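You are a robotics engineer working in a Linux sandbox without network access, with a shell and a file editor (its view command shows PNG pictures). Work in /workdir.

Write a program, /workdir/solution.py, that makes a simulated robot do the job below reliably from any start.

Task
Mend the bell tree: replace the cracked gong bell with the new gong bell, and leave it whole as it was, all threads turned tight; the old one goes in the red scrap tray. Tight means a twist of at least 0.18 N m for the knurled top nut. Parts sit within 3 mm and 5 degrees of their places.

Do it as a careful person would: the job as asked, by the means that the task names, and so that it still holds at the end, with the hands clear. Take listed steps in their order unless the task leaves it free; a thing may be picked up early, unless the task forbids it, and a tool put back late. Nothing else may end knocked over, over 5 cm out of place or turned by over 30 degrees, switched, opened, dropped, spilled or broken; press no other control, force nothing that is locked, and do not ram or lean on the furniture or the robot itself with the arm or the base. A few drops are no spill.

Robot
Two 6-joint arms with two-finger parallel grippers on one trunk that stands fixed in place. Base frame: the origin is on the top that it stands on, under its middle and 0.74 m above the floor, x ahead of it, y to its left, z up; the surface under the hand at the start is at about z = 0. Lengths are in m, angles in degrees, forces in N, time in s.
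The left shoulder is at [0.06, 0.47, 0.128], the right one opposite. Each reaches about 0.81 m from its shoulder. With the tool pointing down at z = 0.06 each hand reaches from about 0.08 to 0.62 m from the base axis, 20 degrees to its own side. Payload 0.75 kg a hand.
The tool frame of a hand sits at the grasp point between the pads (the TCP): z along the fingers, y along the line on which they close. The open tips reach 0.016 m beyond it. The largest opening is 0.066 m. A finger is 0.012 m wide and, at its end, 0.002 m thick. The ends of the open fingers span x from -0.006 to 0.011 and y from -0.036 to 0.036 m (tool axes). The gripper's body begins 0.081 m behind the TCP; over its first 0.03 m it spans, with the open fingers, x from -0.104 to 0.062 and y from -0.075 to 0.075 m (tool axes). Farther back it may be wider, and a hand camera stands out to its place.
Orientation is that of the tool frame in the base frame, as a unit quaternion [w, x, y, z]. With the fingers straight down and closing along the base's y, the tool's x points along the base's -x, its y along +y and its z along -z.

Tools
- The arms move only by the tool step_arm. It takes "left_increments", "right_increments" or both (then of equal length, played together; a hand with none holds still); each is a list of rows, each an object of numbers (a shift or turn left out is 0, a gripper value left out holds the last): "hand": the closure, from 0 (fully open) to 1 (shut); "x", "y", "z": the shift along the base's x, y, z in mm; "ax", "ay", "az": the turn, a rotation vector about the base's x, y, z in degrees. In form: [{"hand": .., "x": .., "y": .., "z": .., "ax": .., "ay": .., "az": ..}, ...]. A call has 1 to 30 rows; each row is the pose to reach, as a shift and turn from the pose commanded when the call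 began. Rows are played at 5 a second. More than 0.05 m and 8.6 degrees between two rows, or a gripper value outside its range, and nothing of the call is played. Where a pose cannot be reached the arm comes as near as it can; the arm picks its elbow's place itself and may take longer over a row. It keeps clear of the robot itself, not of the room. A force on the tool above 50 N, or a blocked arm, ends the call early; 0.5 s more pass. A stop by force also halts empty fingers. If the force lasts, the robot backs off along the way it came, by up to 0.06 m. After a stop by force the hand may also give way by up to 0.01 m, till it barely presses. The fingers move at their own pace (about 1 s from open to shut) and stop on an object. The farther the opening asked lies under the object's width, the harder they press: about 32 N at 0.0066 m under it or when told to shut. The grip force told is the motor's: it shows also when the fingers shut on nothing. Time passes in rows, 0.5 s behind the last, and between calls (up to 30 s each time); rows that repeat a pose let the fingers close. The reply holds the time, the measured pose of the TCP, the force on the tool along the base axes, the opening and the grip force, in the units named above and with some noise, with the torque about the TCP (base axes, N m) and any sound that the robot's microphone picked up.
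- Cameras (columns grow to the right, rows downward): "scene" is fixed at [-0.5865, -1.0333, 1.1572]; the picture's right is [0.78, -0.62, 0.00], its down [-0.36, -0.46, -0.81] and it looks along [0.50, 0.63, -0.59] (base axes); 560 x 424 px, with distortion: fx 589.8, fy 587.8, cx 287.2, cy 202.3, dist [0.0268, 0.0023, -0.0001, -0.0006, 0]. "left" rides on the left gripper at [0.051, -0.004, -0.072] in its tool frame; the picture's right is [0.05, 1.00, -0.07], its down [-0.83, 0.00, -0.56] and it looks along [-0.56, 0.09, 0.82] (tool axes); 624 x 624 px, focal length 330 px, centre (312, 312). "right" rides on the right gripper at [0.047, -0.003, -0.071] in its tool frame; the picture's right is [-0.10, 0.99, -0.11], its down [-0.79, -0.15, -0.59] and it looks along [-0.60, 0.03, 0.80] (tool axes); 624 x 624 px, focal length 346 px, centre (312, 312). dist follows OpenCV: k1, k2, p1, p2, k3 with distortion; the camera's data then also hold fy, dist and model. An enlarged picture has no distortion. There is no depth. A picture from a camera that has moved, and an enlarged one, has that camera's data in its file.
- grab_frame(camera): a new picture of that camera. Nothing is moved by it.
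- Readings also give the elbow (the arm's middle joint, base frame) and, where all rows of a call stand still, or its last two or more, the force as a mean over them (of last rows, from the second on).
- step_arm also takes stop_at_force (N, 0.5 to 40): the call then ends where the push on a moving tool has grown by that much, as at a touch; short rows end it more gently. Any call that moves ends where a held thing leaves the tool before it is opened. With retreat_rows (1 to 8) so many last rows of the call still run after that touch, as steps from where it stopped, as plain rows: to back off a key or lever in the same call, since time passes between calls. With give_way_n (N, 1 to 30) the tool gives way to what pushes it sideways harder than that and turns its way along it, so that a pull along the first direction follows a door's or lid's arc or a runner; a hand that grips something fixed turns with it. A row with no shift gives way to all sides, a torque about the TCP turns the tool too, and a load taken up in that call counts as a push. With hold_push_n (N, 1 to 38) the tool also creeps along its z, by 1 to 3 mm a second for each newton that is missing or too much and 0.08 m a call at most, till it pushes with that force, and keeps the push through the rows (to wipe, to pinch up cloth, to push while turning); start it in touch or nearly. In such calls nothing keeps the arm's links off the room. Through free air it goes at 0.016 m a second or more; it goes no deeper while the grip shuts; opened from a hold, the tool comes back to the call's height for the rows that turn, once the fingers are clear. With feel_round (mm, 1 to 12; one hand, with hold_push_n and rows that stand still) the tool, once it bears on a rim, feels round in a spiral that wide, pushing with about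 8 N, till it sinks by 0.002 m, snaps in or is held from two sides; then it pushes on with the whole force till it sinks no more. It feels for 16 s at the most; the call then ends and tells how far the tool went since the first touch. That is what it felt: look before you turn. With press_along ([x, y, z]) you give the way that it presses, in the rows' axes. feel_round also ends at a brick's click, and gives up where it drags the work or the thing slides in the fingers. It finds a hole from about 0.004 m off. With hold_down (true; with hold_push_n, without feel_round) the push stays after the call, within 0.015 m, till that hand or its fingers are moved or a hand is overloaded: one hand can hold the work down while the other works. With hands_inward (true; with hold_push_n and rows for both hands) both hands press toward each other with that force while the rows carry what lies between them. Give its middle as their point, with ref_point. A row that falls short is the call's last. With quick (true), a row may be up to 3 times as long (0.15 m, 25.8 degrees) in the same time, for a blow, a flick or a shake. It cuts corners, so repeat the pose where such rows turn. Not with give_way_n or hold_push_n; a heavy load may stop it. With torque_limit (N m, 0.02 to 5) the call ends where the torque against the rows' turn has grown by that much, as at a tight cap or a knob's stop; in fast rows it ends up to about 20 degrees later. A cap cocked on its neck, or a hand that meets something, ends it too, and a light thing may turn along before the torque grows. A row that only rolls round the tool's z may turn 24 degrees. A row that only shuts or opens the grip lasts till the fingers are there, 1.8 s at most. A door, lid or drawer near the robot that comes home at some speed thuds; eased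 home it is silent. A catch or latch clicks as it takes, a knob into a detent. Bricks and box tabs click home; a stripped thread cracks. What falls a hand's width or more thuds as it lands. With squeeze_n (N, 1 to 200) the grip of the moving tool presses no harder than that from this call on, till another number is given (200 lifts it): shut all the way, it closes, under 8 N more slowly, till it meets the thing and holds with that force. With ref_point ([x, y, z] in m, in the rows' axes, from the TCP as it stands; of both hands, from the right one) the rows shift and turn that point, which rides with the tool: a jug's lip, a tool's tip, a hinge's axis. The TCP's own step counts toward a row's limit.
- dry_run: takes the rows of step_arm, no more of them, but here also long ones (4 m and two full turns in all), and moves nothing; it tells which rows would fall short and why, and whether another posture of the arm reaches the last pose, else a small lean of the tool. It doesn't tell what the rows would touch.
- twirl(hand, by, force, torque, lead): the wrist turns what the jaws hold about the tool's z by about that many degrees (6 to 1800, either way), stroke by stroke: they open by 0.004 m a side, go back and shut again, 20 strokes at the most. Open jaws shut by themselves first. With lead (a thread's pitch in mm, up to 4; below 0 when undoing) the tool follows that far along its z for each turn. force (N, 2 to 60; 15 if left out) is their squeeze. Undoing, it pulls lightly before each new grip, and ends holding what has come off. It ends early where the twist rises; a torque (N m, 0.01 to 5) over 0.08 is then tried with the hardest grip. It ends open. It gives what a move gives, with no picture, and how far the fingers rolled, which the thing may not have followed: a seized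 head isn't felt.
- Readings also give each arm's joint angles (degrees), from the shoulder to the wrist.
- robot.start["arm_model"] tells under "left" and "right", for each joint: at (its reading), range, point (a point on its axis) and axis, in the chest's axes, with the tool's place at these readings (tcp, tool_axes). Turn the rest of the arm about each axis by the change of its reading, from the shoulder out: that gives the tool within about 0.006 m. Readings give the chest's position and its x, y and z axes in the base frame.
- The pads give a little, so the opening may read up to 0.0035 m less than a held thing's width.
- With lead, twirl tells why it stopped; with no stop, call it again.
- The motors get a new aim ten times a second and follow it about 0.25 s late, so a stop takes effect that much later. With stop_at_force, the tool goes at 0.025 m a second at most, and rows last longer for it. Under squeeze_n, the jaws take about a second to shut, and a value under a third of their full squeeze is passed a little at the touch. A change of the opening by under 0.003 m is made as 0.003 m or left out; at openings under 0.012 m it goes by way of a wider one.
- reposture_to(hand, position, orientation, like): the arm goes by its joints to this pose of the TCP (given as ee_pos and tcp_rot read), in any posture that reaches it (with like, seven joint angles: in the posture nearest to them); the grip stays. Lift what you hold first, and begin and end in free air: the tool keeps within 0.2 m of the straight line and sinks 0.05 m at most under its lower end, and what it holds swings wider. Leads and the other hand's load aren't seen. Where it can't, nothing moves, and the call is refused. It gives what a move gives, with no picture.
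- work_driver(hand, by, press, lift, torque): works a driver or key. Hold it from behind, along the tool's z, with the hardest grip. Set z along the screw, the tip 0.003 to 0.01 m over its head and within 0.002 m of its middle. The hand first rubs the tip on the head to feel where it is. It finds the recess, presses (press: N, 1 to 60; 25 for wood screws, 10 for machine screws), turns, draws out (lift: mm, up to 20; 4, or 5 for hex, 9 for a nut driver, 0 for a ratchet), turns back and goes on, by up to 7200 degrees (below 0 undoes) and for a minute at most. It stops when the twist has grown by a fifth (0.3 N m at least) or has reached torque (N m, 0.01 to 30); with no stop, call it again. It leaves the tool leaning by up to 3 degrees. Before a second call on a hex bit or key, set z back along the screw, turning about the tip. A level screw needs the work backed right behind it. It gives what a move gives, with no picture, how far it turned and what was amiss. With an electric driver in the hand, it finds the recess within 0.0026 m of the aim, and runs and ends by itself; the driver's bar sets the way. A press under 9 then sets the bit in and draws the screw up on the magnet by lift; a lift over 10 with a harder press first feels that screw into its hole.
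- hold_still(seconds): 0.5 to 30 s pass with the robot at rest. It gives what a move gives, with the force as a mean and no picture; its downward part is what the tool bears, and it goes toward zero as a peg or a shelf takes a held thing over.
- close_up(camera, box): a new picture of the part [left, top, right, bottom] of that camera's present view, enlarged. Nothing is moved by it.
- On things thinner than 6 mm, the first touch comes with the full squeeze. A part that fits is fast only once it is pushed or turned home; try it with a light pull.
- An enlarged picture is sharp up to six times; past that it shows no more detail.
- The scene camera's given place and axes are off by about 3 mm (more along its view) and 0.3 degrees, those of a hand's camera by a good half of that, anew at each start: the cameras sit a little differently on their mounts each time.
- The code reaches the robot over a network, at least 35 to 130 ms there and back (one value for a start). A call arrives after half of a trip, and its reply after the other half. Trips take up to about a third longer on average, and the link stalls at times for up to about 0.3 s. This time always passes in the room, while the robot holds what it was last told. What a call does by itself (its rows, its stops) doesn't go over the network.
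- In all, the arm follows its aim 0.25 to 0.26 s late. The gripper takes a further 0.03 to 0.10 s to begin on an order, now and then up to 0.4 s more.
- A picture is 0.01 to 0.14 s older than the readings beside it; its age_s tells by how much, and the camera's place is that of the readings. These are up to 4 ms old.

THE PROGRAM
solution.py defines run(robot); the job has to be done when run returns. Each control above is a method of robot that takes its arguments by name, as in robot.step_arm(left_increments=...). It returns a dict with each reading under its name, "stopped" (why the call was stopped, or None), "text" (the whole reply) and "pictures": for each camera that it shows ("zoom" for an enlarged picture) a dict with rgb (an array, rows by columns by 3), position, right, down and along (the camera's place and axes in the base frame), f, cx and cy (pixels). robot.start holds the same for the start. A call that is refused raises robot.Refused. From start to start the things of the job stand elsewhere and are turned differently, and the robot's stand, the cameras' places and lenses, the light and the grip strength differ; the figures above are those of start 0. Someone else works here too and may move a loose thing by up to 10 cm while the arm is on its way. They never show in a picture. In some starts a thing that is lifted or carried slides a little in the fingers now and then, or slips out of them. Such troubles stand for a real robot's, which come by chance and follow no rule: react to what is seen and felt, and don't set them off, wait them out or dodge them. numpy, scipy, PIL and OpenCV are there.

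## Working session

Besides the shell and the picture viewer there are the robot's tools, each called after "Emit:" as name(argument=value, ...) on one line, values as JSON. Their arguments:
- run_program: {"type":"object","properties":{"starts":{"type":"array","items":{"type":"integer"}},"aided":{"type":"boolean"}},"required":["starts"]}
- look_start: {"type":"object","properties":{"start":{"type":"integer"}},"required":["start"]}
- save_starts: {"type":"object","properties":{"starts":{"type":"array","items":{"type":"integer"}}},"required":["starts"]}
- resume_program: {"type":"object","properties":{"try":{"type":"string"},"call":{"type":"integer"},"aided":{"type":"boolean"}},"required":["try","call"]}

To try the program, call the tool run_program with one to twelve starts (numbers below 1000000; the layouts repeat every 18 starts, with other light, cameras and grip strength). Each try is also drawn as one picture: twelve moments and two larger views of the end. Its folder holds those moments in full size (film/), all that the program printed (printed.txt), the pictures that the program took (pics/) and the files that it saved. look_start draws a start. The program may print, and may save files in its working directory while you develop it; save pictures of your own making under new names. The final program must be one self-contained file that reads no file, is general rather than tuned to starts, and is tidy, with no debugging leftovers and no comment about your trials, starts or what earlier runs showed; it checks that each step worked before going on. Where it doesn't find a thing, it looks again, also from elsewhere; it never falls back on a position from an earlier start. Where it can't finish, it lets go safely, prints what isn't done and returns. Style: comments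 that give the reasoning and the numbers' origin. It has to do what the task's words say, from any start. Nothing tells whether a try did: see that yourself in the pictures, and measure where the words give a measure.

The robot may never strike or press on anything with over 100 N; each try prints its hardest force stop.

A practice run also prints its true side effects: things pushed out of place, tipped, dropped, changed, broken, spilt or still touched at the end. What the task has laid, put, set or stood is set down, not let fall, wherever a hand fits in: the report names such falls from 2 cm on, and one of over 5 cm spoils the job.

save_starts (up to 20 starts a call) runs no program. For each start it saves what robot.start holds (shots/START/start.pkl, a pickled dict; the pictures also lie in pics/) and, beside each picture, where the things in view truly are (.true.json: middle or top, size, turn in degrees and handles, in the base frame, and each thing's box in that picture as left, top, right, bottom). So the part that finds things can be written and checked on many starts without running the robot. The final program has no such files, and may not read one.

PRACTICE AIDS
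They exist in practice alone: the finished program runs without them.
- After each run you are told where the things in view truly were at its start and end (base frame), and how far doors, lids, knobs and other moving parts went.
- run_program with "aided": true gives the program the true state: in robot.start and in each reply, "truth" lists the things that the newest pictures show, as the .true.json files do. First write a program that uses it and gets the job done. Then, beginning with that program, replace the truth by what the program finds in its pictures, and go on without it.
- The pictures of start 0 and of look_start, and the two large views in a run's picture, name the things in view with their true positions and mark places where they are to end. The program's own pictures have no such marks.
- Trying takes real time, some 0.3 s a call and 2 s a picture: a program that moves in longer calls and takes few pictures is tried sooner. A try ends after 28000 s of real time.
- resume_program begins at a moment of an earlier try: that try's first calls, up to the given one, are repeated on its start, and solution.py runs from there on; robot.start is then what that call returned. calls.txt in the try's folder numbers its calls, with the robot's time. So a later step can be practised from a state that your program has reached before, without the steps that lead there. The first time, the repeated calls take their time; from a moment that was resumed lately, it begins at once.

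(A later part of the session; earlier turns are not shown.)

View /tmp/m.png

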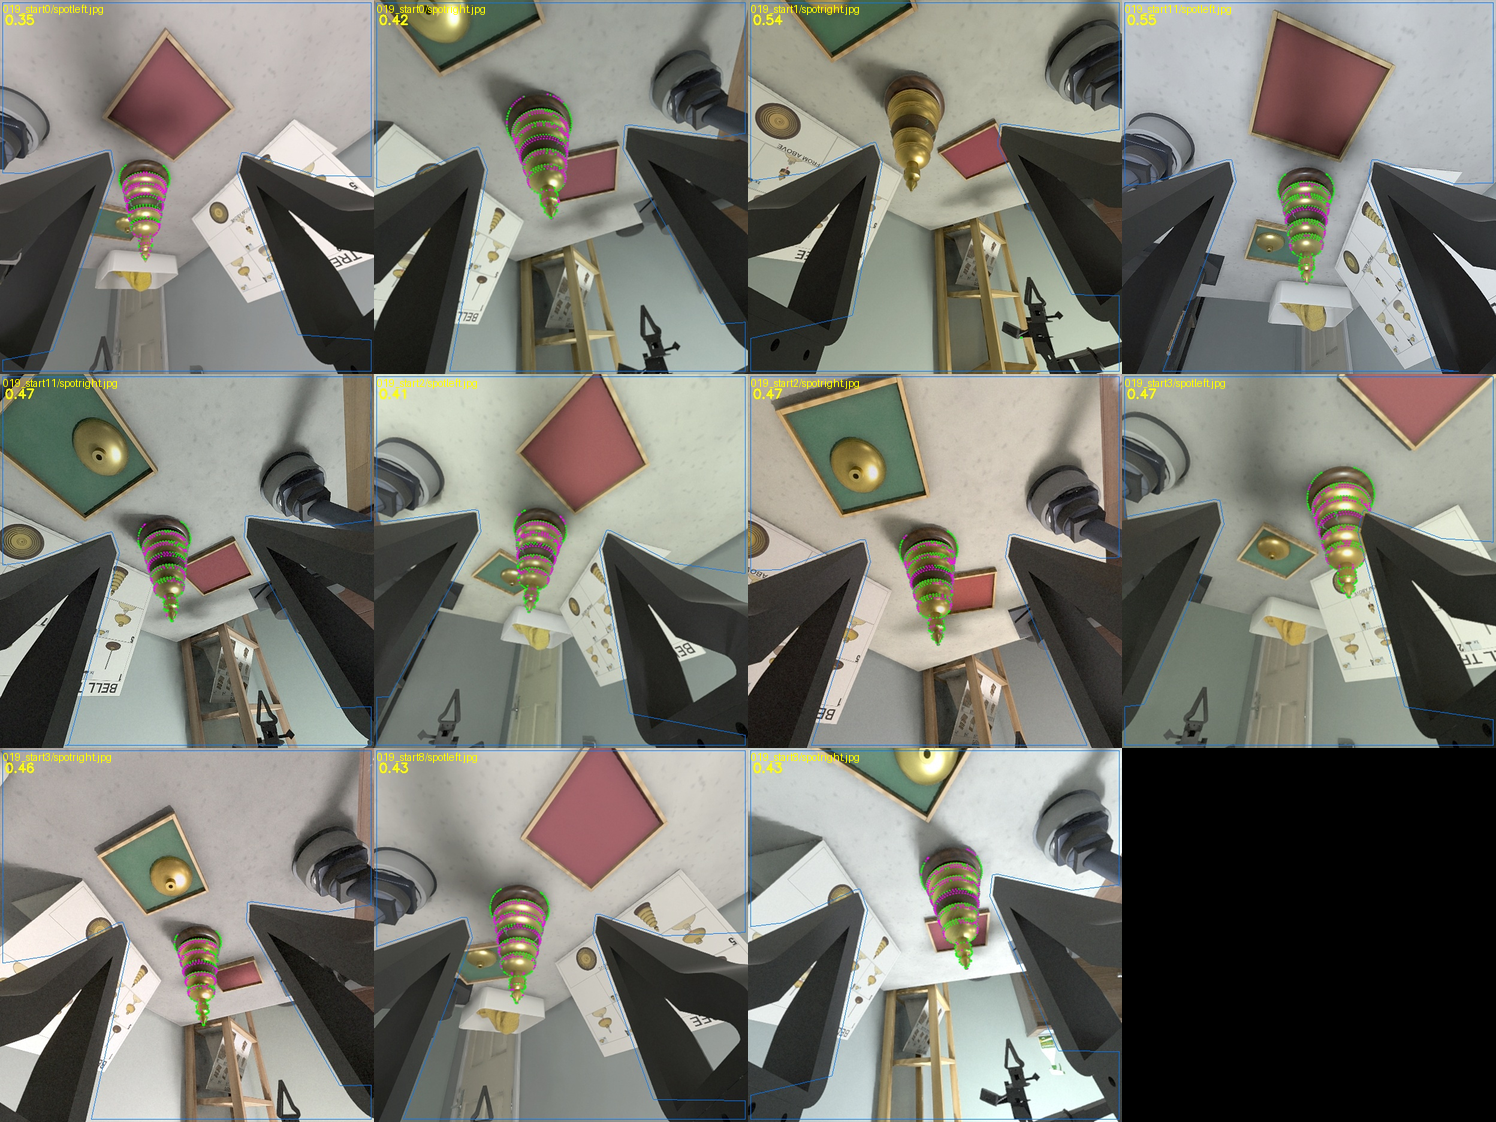

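```bash
cd /workdir && ls dev && cat dev/core.py
```

```text
P.pkl
__pycache__
a10.py
a4.pkl
a4.py
a4b.py
a9.pkl
a9.py
base.py
calib.py
core.py
dbg.py
e1.py
e10.py
e11.py
e12.py
e13.py
e2.py
e3.py
e4.py
e5.py
e6.py
e7.py
e8.py
e9.py
exp.py
fing.py
fing2.py
job.py
kin.py
lay.py
mont.py
plot.py
rect.py
state.pkl
t1.py
util.py
vis0.py
vis1.py
import cv2
import numpy as np
from scipy.interpolate import PchipInterpolator
from scipy.optimize import least_squares
from scipy.spatial.transform import Rotation

MM = 0.001
UP = np.array([0.0, 0.0, 1.0])
norm = np.linalg.norm


class Trouble(Exception):
    """A step did not work and cannot be put right."""


def unit(v):
    return v / norm(v, axis=-1, keepdims=True)


def turn(rotvec):
    return cv2.Rodrigues(np.asarray(rotvec, float))[0]


def turn_between(a, b):
    """Rotation vector (base axes) that takes orientation a to orientation b."""
    return Rotation.from_matrix(b @ a.T).as_rotvec()


def axes_about(axis):
    """Any orthonormal frame whose z is the given axis."""
    x = unit(np.cross([0, 1, 0] if abs(axis[1]) < 0.9 else [0, 0, 1], axis))
    return np.c_[x, np.cross(axis, x), axis]


from vis1 import PAR, bell, nut, foot, rod, Shape


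class Body:
    """A turned shape at a place: the middle of its underside, its axis, its size."""

    def __init__(self, shape, origin, axis=UP, scale=1.0, match=0.0):
        self.shape, self.origin, self.axis = shape, np.array(origin, float), np.array(axis, float)
        self.scale, self.match = scale, match

    def at(self, height):
        return self.origin + self.axis * self.scale * height


FINGER = np.array([[13.12, 10.29, -3.29], [9.14, 1.42, 16.71], [9.14, -0.1, 16.71], [-0.62, -0.24, 16.46], [-9.69, 2.29, -8.54]]) * MM
OPENING = 0.066


class View:
    """A picture with its camera's place."""

    def __init__(self, picture):
        self.c = np.array(picture['position'], float)
        self.R = Rotation.from_matrix([picture['right'], picture['down'], picture['along']]).as_matrix()
        self.f = np.array([picture['f'], picture.get('fy', picture['f'])])
        self.mid = np.array([picture['cx'], picture['cy']]) - 0.5
        self.rgb = np.ascontiguousarray(picture['rgb'], 'u1')
        if 'dist' in picture:
            K = np.array([[self.f[0], 0, self.mid[0]], [0, self.f[1], self.mid[1]], [0, 0, 1]])
            self.rgb = cv2.undistort(self.rgb, K, np.array(picture['dist'], float))
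        self.lin = cv2.GaussianBlur(self.rgb.astype('f4'), (0, 0), 0.7)
        self.free = np.pad(np.ones(np.array(self.rgb.shape[:2]) - 8, 'u1'), 4)

    def px(self, points):
        d = (points - self.c) @ self.R.T
        return self.mid + self.f * d[..., :2] / np.maximum(d[..., 2:], 1e-3)

    def ray(self, uv):
        d = (np.asarray(uv, float) - self.mid) / self.f
        return unit(np.concatenate([d, np.ones_like(d[..., :1])], -1) @ self.R)

    def on_level(self, uv, z):
        d = self.ray(uv)
        return self.c + d * (z - self.c[2]) / np.minimum(d[..., 2:], -1e-3)

    def sample(self, uv, image=None):
        uv = uv.astype('f4')
        return cv2.remap(self.lin if image is None else image, uv[..., 0], uv[..., 1], cv2.INTER_LINEAR,
                         borderMode=cv2.BORDER_REPLICATE)

    def shows(self, uv):
        u, v = np.clip(np.round(uv), 0, np.array(self.free.shape[::-1]) - 1).astype(int).T
        return self.free[v, u] > 0

    def blank(self, points):
        cv2.fillPoly(self.free, [np.round(self.px(points)).astype('i4')], 0)


def edges(view, body, reach, spacing=5):
    """Looks for the body's outline in a picture, up to `reach` pixels from where it is expected."""
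    F = axes_about(body.axis)
    eye = F.T @ (view.c - body.origin) / body.scale
    step = max(0.4 * MM, spacing * norm(eye - UP * body.shape.top * 0.7) / view.f[0])
    P, T, K, J = body.shape.contour(eye, step)
    W = body.origin + body.scale * P @ F.T
    seen = view.shows(view.px(W))
    if seen.sum() < 10:
        return None
    P, T, K, J, W = P[seen], T[seen], K[seen], J[seen], W[seen]
    uv = view.px(W)
    t = unit(view.px(W + 1e-4 * T @ F.T) - uv)
    n = np.c_[-t[:, 1], t[:, 0]]
    k = np.arange(-np.ceil(2 * reach) - 2, np.ceil(2 * reach) + 2.1, 0.5)
    line = uv[:, None] + k[:, None] * n[:, None]
    I = np.mean([view.sample(line + a * t[:, None]) for a in (-2, -1, 0, 1, 2)], axis=0)
    edge = norm(I[:, 6:-2] - I[:, 2:-6], axis=2)
    grey = I.sum(2)
    groove = np.maximum(0, np.minimum(grey[:, 8:], grey[:, :-8]) - grey[:, 4:-4])
    g = np.where(K[:, None] == 1, groove, edge) / (I.mean((1, 2))[:, None] + 20)
    k = k[5:-5]
    peak = (g[:, 1:-1] >= g[:, 2:]) & (g[:, 1:-1] > g[:, :-2])
    strength = peak * g[:, 1:-1] ** 2 / (g[:, 1:-1] ** 2 + 0.15 ** 2)
    best = (strength * (1 + g[:, 1:-1]) * np.exp(-0.5 * (k / reach) ** 2)).argmax(1)
    i = np.arange(len(best))
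    g0, g1, g2 = g[i, best], g[i, best + 1], g[i, best + 2]
    d = k[best] + 0.25 * np.clip((g2 - g0) / (2 * g1 - g0 - g2 + 1e-9), -1, 1)
    return dict(P=P, W=W, uv=uv, n=n, d=d, w=strength[i, best], K=K, J=J)


def fit(views, body, shift=0.02, lean=0.1, size=1e-6, reaches=(12, 9, 6, 4, 3, 2, 1.5, 1.2), pivot=0.0):
    """Moves a body until its outline lies on the edges in the pictures."""
    prior = np.r_[np.broadcast_to(shift, 3), lean, lean, size]
    F = axes_about(body.axis)
    x = np.zeros(6)

    def placed(x):
        axis, scale = unit(body.axis + F[:, :2] @ x[3:5]), body.scale * (1 + x[5])
        return Body(body.shape, body.at(pivot) + x[:3] - axis * scale * pivot, axis, scale)

    for reach in reaches:
        now = placed(x)
        found = [(v, e) for v in views for e in [edges(v, now, reach)] if e]
        if not found:
            return now
        A = []
        for view, e in found:
            arm = e['W'] - now.at(pivot)
            motions = [*np.eye(3), np.cross(F[:, 1], arm), np.cross(-F[:, 0], arm), arm]
            A.append(np.array([((view.px(e['W'] + 1e-5 * m) - e['uv']) * e['n']).sum(1) / 1e-5 for m in motions]).T)
        A = np.vstack(A)
        d, strength = (np.concatenate([e[key] for _, e in found]) for key in 'dw')
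        dx = np.zeros(6)
        for width in np.geomspace(reach, max(0.5, reach / 4), 5):
            w = strength / (1 + ((d - A @ dx) / width) ** 2) ** 2 / 4
            dx = np.linalg.solve((A.T * w) @ A + np.diag(prior ** -2.0), (A.T * w) @ d - x / prior ** 2)
        x = x + dx
    result = placed(x)
    result.match = float(np.mean(strength * np.exp(-0.5 * ((d - A @ dx) / (reaches[-1] / 1.5)) ** 2)))
    return result


def slide(view, body, span=50):
    """Slides the body's outline over the picture, up to `span` pixels each way, to where it lies best."""
    e = edges(view, body, 1, 6)
    if not e:
        return body
    image = cv2.GaussianBlur(np.log(view.lin + 20), (0, 0), 1.0)
    gx, gy = cv2.Sobel(image, cv2.CV_32F, 1, 0) / 4, cv2.Sobel(image, cv2.CV_32F, 0, 1) / 4
    total = (gx ** 2 + gy ** 2).sum(2)
    bins = np.round(np.arctan2(e['n'][:, 1], e['n'][:, 0]) / (np.pi / 8)).astype(int) % 8
    score = np.zeros((2 * span + 1,) * 2, 'f4')
    for b in range(8):
        agree = ((gx * np.cos(b * np.pi / 8) + gy * np.sin(b * np.pi / 8)) ** 2).sum(2) / (total + 0.1 ** 2)
        agree = cv2.GaussianBlur(cv2.dilate((agree ** 3 * view.free).astype('f4'), np.ones((3, 3))), (0, 0), 1.5)
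        agree = np.pad(agree, span, constant_values=0.05)
        for u, v in np.round(e['uv'][(bins == b) & (e['K'] != 1)]).astype(int):
            score += agree[v:v + 2 * span + 1, u:u + 2 * span + 1]
    v, u = np.unravel_index(score.argmax(), score.shape)
    centre = e['uv'].mean(0)
    Q = turn(np.cross(view.ray(centre), view.ray(centre + [u - span, v - span])))
    return Body(body.shape, view.c + Q @ (body.origin - view.c), Q @ body.axis, body.scale)


JOINTS = [0, 1, 3, 4, 5, 6]
SOFTNESS = np.radians([1.3, 0.46, 0.52, 2.0, 0.95, 4.0])


class Arm:
    def __init__(self, robot, side, start):
        self.robot, self.side = robot, side
        model = start['arm_model'][side]
        chest = np.array(start['chest position'])
        self.rest = np.radians(model['at'])[JOINTS]
        self.limits = np.radians(model['range'])[JOINTS]
        self.points = np.array(model['point'])[JOINTS] + chest
        self.axes = unit(np.array(model['axis'])[JOINTS])
        self.tcp = np.array(model['tcp']) + chest
        self.tool = Rotation.from_matrix(np.array(model['tool_axes']).T).as_matrix()
        self.shoulder = self.points[1]
        self.offsets = np.zeros(6)
        self.lead = np.zeros(6)
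        self.take(start)
        view = View(start['pictures'][side])
        self.mount, self.mount_axes = self.tool.T @ (view.c - self.tcp), view.R @ self.tool
        self.eye, self.camera_axes = self.mount, self.mount_axes
        self.sightings = []
        self.find_fingers(view)
        self.finger_eye = self.eye

    def find_fingers(self, view):
        points, along = [], []
        for a, b, count in zip(FINGER, FINGER[1:], (16, 2, 8, 16)):
            points += [a + (b - a) * (i + 1) / (count + 1) + [0, OPENING / 2, 0] for i in range(count)]
            along += [unit(b - a)] * count
        points, along = np.r_[points, np.array(points) * [1, -1, 1]], np.r_[along, np.array(along) * [-1, 1, -1]]
        view.R = self.camera_axes
        for reach in (16, 12, 8, 5, 3, 2):
            view.c = self.eye
            uv = view.px(points)
            t = unit(view.px(points + 1e-4 * along) - uv)
            n = np.c_[-t[:, 1], t[:, 0]]
            k = np.arange(-2 * reach, 2 * reach + 0.1, 0.5)
            grey = view.sample(uv[:, None] + k[:, None] * n[:, None]).mean(2)
            rise, k = grey[:, 2:] - grey[:, :-2], k[1:-1]
            best = (rise / (grey[:, :-2] + 10) * np.exp(-0.5 * (k / reach) ** 2)).argmax(1)
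            near = np.maximum(rise, 0) ** 2 * (np.abs(k - k[best, None]) < 2.6) + 1e-9
            d, top = (near * k).sum(1) / near.sum(1), near.max(1)
            A = np.array([((view.px(points - 1e-5 * e) - uv) * n).sum(1) / 1e-5 for e in np.eye(3)]).T
            dx = np.zeros(3)
            for width in (reach, reach / 2, reach / 3):
                w = top / (top + 25) / (1 + ((d - A @ dx) / width) ** 2) ** 2
                dx = np.linalg.solve((A.T * w) @ A + np.eye(3) / (2 * MM) ** 2,
                                     (A.T * w) @ d - (self.eye - self.mount) / (2 * MM) ** 2)
            self.eye = self.eye + dx

    def chain(self, q):
        R, t, points, axes = np.eye(3), np.zeros(3), [], []
        for point, axis, angle in zip(self.points, self.axes, q - self.rest):
            points.append(R @ point + t)
            axes.append(R @ axis)
            R = R @ turn(axis * angle)
            t = points[-1] - R @ point
        return R @ self.tcp + t, R @ self.tool, np.array(points), np.array(axes)

    def solve(self, p, R, q):
        """Joint readings at which the tool truly has this pose, and by how much they miss it."""
        for _ in range(60):
            p1, R1, points, axes = self.chain(q + self.offsets)
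            error = np.r_[p - p1, 0.2 * turn_between(R1, R)]
            if norm(error) < 1e-5:
                break
            J = np.r_[np.cross(axes, p1 - points).T, 0.2 * axes.T]
            dq = np.linalg.solve(J.T @ J + 1e-5 * np.eye(6), J.T @ error)
            q = np.clip(q + dq * min(1, 0.3 / np.abs(dq).max()), *self.limits.T)
        return q, norm(error)

    def take(self, reply):
        self.reply = reply
        q = coarse = np.radians(self.read('joint angles'))[JOINTS]
        R = Rotation.from_quat(np.roll(self.read('tcp_rot'), -1)).as_matrix()
        for _ in range(2):
            p1, R1, points, axes = self.chain(q)
            elbow = np.cross(axes, points[2] - points).T * [1, 1, 0, 0, 0, 0]
            A = np.r_[np.cross(axes, p1 - points).T / 1e-4, axes.T / 2e-3, elbow / 2e-4, np.eye(6) / 1e-3]
            b = np.r_[(self.read('ee_pos') - p1) / 1e-4, turn_between(R1, R) / 2e-3,
                      (self.read('elbow') - points[2]) / 2e-4, (coarse - q) / 1e-3]
            q = q + np.linalg.lstsq(A, b, rcond=None)[0]
        self.q = q

    def read(self, name):
        return np.array(self.reply[f'{self.side}_{name}'])

    def pose(self, q=None):
        return self.chain((self.q if q is None else q) + self.offsets)[:2]

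    def band(self, q):
        """Middle and half width of the band in which the motors' aim can lead the joints without moving them."""
        out = norm((self.chain(q)[2][4] - self.shoulder)[:2])
        return (-SOFTNESS * [0, 1.35 * out, 0.12, 0, 0, 0], SOFTNESS * [0.09, 3.5 * out, 0.78, 0.06, 0.2, 0.02])

    def torques(self):
        force = self.reply.get(f'{self.side}_mean force', self.read('ft_force'))
        _, _, points, axes = self.chain(self.q)
        return np.cross(axes, points[4] - points) @ force + axes @ self.read('wrist_torque')

    def call(self, name, **arguments):
        self.take(getattr(self.robot, name)(**arguments))
        middle, width = self.band(self.q)
        lead = -SOFTNESS * self.torques() - middle
        self.lead = middle + lead / 3 + np.clip(lead, -width, width) * 2 / 3
        return self.reply

    def rows(self, rows, **options):
        return self.call('step_arm', **{f'{self.side}_increments': rows}, **options)

    def aim(self, aims, opening=None, **options):
        """Plays joint aims as rows, in as many calls as it takes. False if a call was stopped."""
        last = self.q + self.lead
        for first in range(0, len(aims), 22):
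            p0, R0 = self.chain(last)[:2]
            rows = []
            for last in aims[first:first + 22]:
                p, R = self.chain(last)[:2]
                rows.append(dict(zip(('x', 'y', 'z', 'ax', 'ay', 'az'),
                                     np.r_[(p - p0) / MM, np.degrees(turn_between(R0, R))].tolist())))
            if opening is not None:
                rows[0]['hand'] = float(1 - opening / OPENING)
            if self.rows(rows, **options)['stopped']:
                return False
        return True

    def play(self, path, wait=2, free=True, **options):
        aims, last, way = [], self.q, np.zeros(6)
        for q in path:
            way = np.clip(way + (q - last) / np.radians(0.02), -1, 1)
            middle, width = self.band(q)
            aims.append(q + middle + way * width)
            last = q
        done = self.aim(aims + aims[-1:] * wait, **options)
        if done and free:
            dragged = np.sign(self.q - last) * (np.abs(self.q - last) > np.radians([0.04, 0.04, 0.06, 0.1, 0.06, 0.2]))
            self.lead = middle + np.where(way == 0, dragged, way) * width
        return done

    def relax(self, **options):
        return self.play([self.q], **options)

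    def facing(self, p, tilt=0.0, roll=0.0):
        """Tool orientation at p: fingers down, leaning away from the shoulder by tilt, camera toward the shoulder."""
        azimuth = np.arctan2(*(p - self.shoulder)[1::-1])
        return turn(UP * azimuth) @ turn([0, -np.radians(tilt), 0]) @ np.diag([-1.0, 1, -1]) @ turn(UP * np.radians(roll))

    def tilt_for(self, *points, stretch=0.575):
        """Least lean of the tool (degrees) that keeps the wrist within `stretch` of the shoulder at all these points."""
        length = norm(self.tcp - self.points[4])
        for tilt in range(60):
            if all(norm(p - length * self.facing(p, tilt)[:, 2] - self.shoulder) <= stretch for p in points):
                break
        return tilt

    def beside(self, p, back=0.0, side=0.0, up=0.0):
        """A point given as seen from the shoulder: short of p, to its left, above it."""
        out = unit((p - self.shoulder) * [1, 1, 0])
        return p - back * out + side * np.cross(UP, out) + up * UP

    def line(self, p, R, step=0.025, q=None):
        q = self.q if q is None else q
        p0, R0 = self.pose(q)
        rotvec = turn_between(R0, R)
        count = int(np.ceil(max(norm(p - p0) / step, norm(rotvec) / np.radians(6), 1)))
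        path = []
        for t in np.arange(1, count + 1) / count:
            q, miss = self.solve(p0 + t * (p - p0), turn(t * rotvec) @ R0, q)
            path.append(q)
        return path

    def move(self, p, R=None, step=0.025, **options):
        return self.play(self.line(np.array(p), self.pose()[1] if R is None else R, step), **options)

    def settle(self, p, R, across=0.35 * MM, height=1.0 * MM, tries=12, point=np.zeros(3)):
        for i in range(tries + 1):
            p1, R1, points, axes = self.chain(self.q + self.offsets)
            error = p + R @ point - p1 - R1 @ point
            slack = 1 + i / tries
            levers = np.cross(axes, p1 + R1 @ point - points)[[0, 4], :2]
            dq = np.linalg.solve(levers.T, error[:2])
            dq *= np.abs(dq) * norm(levers, axis=1) > across * slack
            rough = abs(error[2]) > height * slack or norm(turn_between(R1, R) - axes[4] * dq[1]) > np.radians(0.7) * slack
            if i == tries or not (rough or dq.any()):
                return i, error / MM
            if rough:
                self.move(p, R, wait=2)
            else:
                self.play([self.q + [dq[0], 0, 0, 0, dq[1], 0]], wait=2)

    def grip(self, opening, **options):
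        self.relax(opening=opening, wait=4, **options)
        self.rows([{'hand': float(1 - opening / OPENING)}] * 3, **options)
        return float(self.read('gripper_width'))

    def look(self, box=None):
        if box is None:
            view = View(self.robot.grab_frame(camera=self.side)['pictures'][self.side])
        else:
            view = View(self.robot.close_up(camera=self.side, box=box)['pictures']['zoom'])
        R = view.R.T @ self.mount_axes
        view.q = self.solve(view.c - R @ self.mount, R, self.q - self.offsets)[0] + self.offsets
        view.c, view.R = self.eye, self.camera_axes
        E, C, A, B, D = FINGER + [0, self.read('gripper_width') / 2, 0]
        knuckle = C + 1.6 * (E - C)
        outline = np.array([knuckle + [0, 0.1, 0], knuckle, C, A, B, B + 2.6 * (D - B), B + 2.6 * (D - B) + [-0.03, 0.1, 0]])
        outline += np.array([[1, 0, 0], [1, 0, 0], [1, 0, 1], [1, -1, 1], [-1, -1, 1], [-1, -1, 0], [0, 0, 0]]) * 0.7 * MM
        for mirror in (1, -1):
            view.blank(outline * [1, mirror, 1])
        return self.place(view)

    def place(self, view):
        p, R = self.pose(view.q)
        view.c, view.R = p + R @ self.eye, self.camera_axes @ R.T
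        return view

    def correct(self, x):
        Q = turn(x[6:9])
        self.offsets = x[:6].copy()
        self.eye = PAD + Q @ (self.finger_eye - PAD) + x[9:12]
        self.camera_axes = self.mount_axes @ Q.T


PAD = np.array([3.5, 0, 11.5]) * MM
ERRORS = np.r_[np.radians([1.5, 0.4, 0.4, 3, 3, 2, 0.15, 0.15, 0.15]), [0.3 * MM] * 3]


def calibrate(arms, tree):
    def misfit(x):
        rows = [[(x[3] - 1) / 0.04]]
        for arm, errors in zip(arms, x[4:].reshape(-1, 12)):
            arm.correct(errors * ERRORS)
            rows.append(errors)
        for arm in arms:
            for view, middle, axis in arm.sightings:
                arm.place(view)
                off = view.R @ (x[:3] + x[3] * 0.12 * UP - view.c) - x[3] * middle
                rows += [off @ axes_about(unit(middle)) / [0.3 * MM, 0.3 * MM, 0.7 * MM], (axis @ view.R)[:2] / 0.003]
        return np.concatenate(rows)

    x = np.concatenate([tree.origin, [tree.scale]] + [np.r_[arm.offsets, np.zeros(6)] / ERRORS for arm in arms])
    x = least_squares(misfit, x, x_scale='jac').x
    x = least_squares(misfit, x, loss='soft_l1', f_scale=2, x_scale='jac').x
    tree.origin, tree.scale = x[:3], x[3]
    return misfit(x)[len(x) - 3:].reshape(-1, 5)


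def tints(view):
    """Hue (degrees), saturation and brightness, with the camera's colour cast taken out."""
    rgb = cv2.GaussianBlur(view.lin, (0, 0), 1.2) + 1
    pixels = rgb[view.free > 0][::7]
    grey = pixels[(np.ptp(pixels, axis=1) < 0.3 * pixels.max(1)) & (pixels.max(1) > 50)]
    white = np.median(grey if len(grey) > 100 else pixels, axis=0)
    return cv2.cvtColor((rgb / white).astype('f4'), cv2.COLOR_RGB2HSV).transpose(2, 0, 1)


def disc(radius):
    return cv2.getStructuringElement(cv2.MORPH_ELLIPSE, (2 * int(radius) + 1,) * 2)


def brass_patches(view, radius):
    hue, saturation, value = tints(view)
    brass = ((hue > 28) & (hue < 70) & (saturation > 0.35) & (value > 0.15)).astype('u1') * view.free
    brass = cv2.morphologyEx(cv2.morphologyEx(brass, cv2.MORPH_CLOSE, disc(radius / 2 + 1)), cv2.MORPH_OPEN, disc(radius))
    _, _, stats, centres = cv2.connectedComponentsWithStats(brass)
    return [centres[i + 1] for i in np.argsort(-stats[1:, 4])]
```

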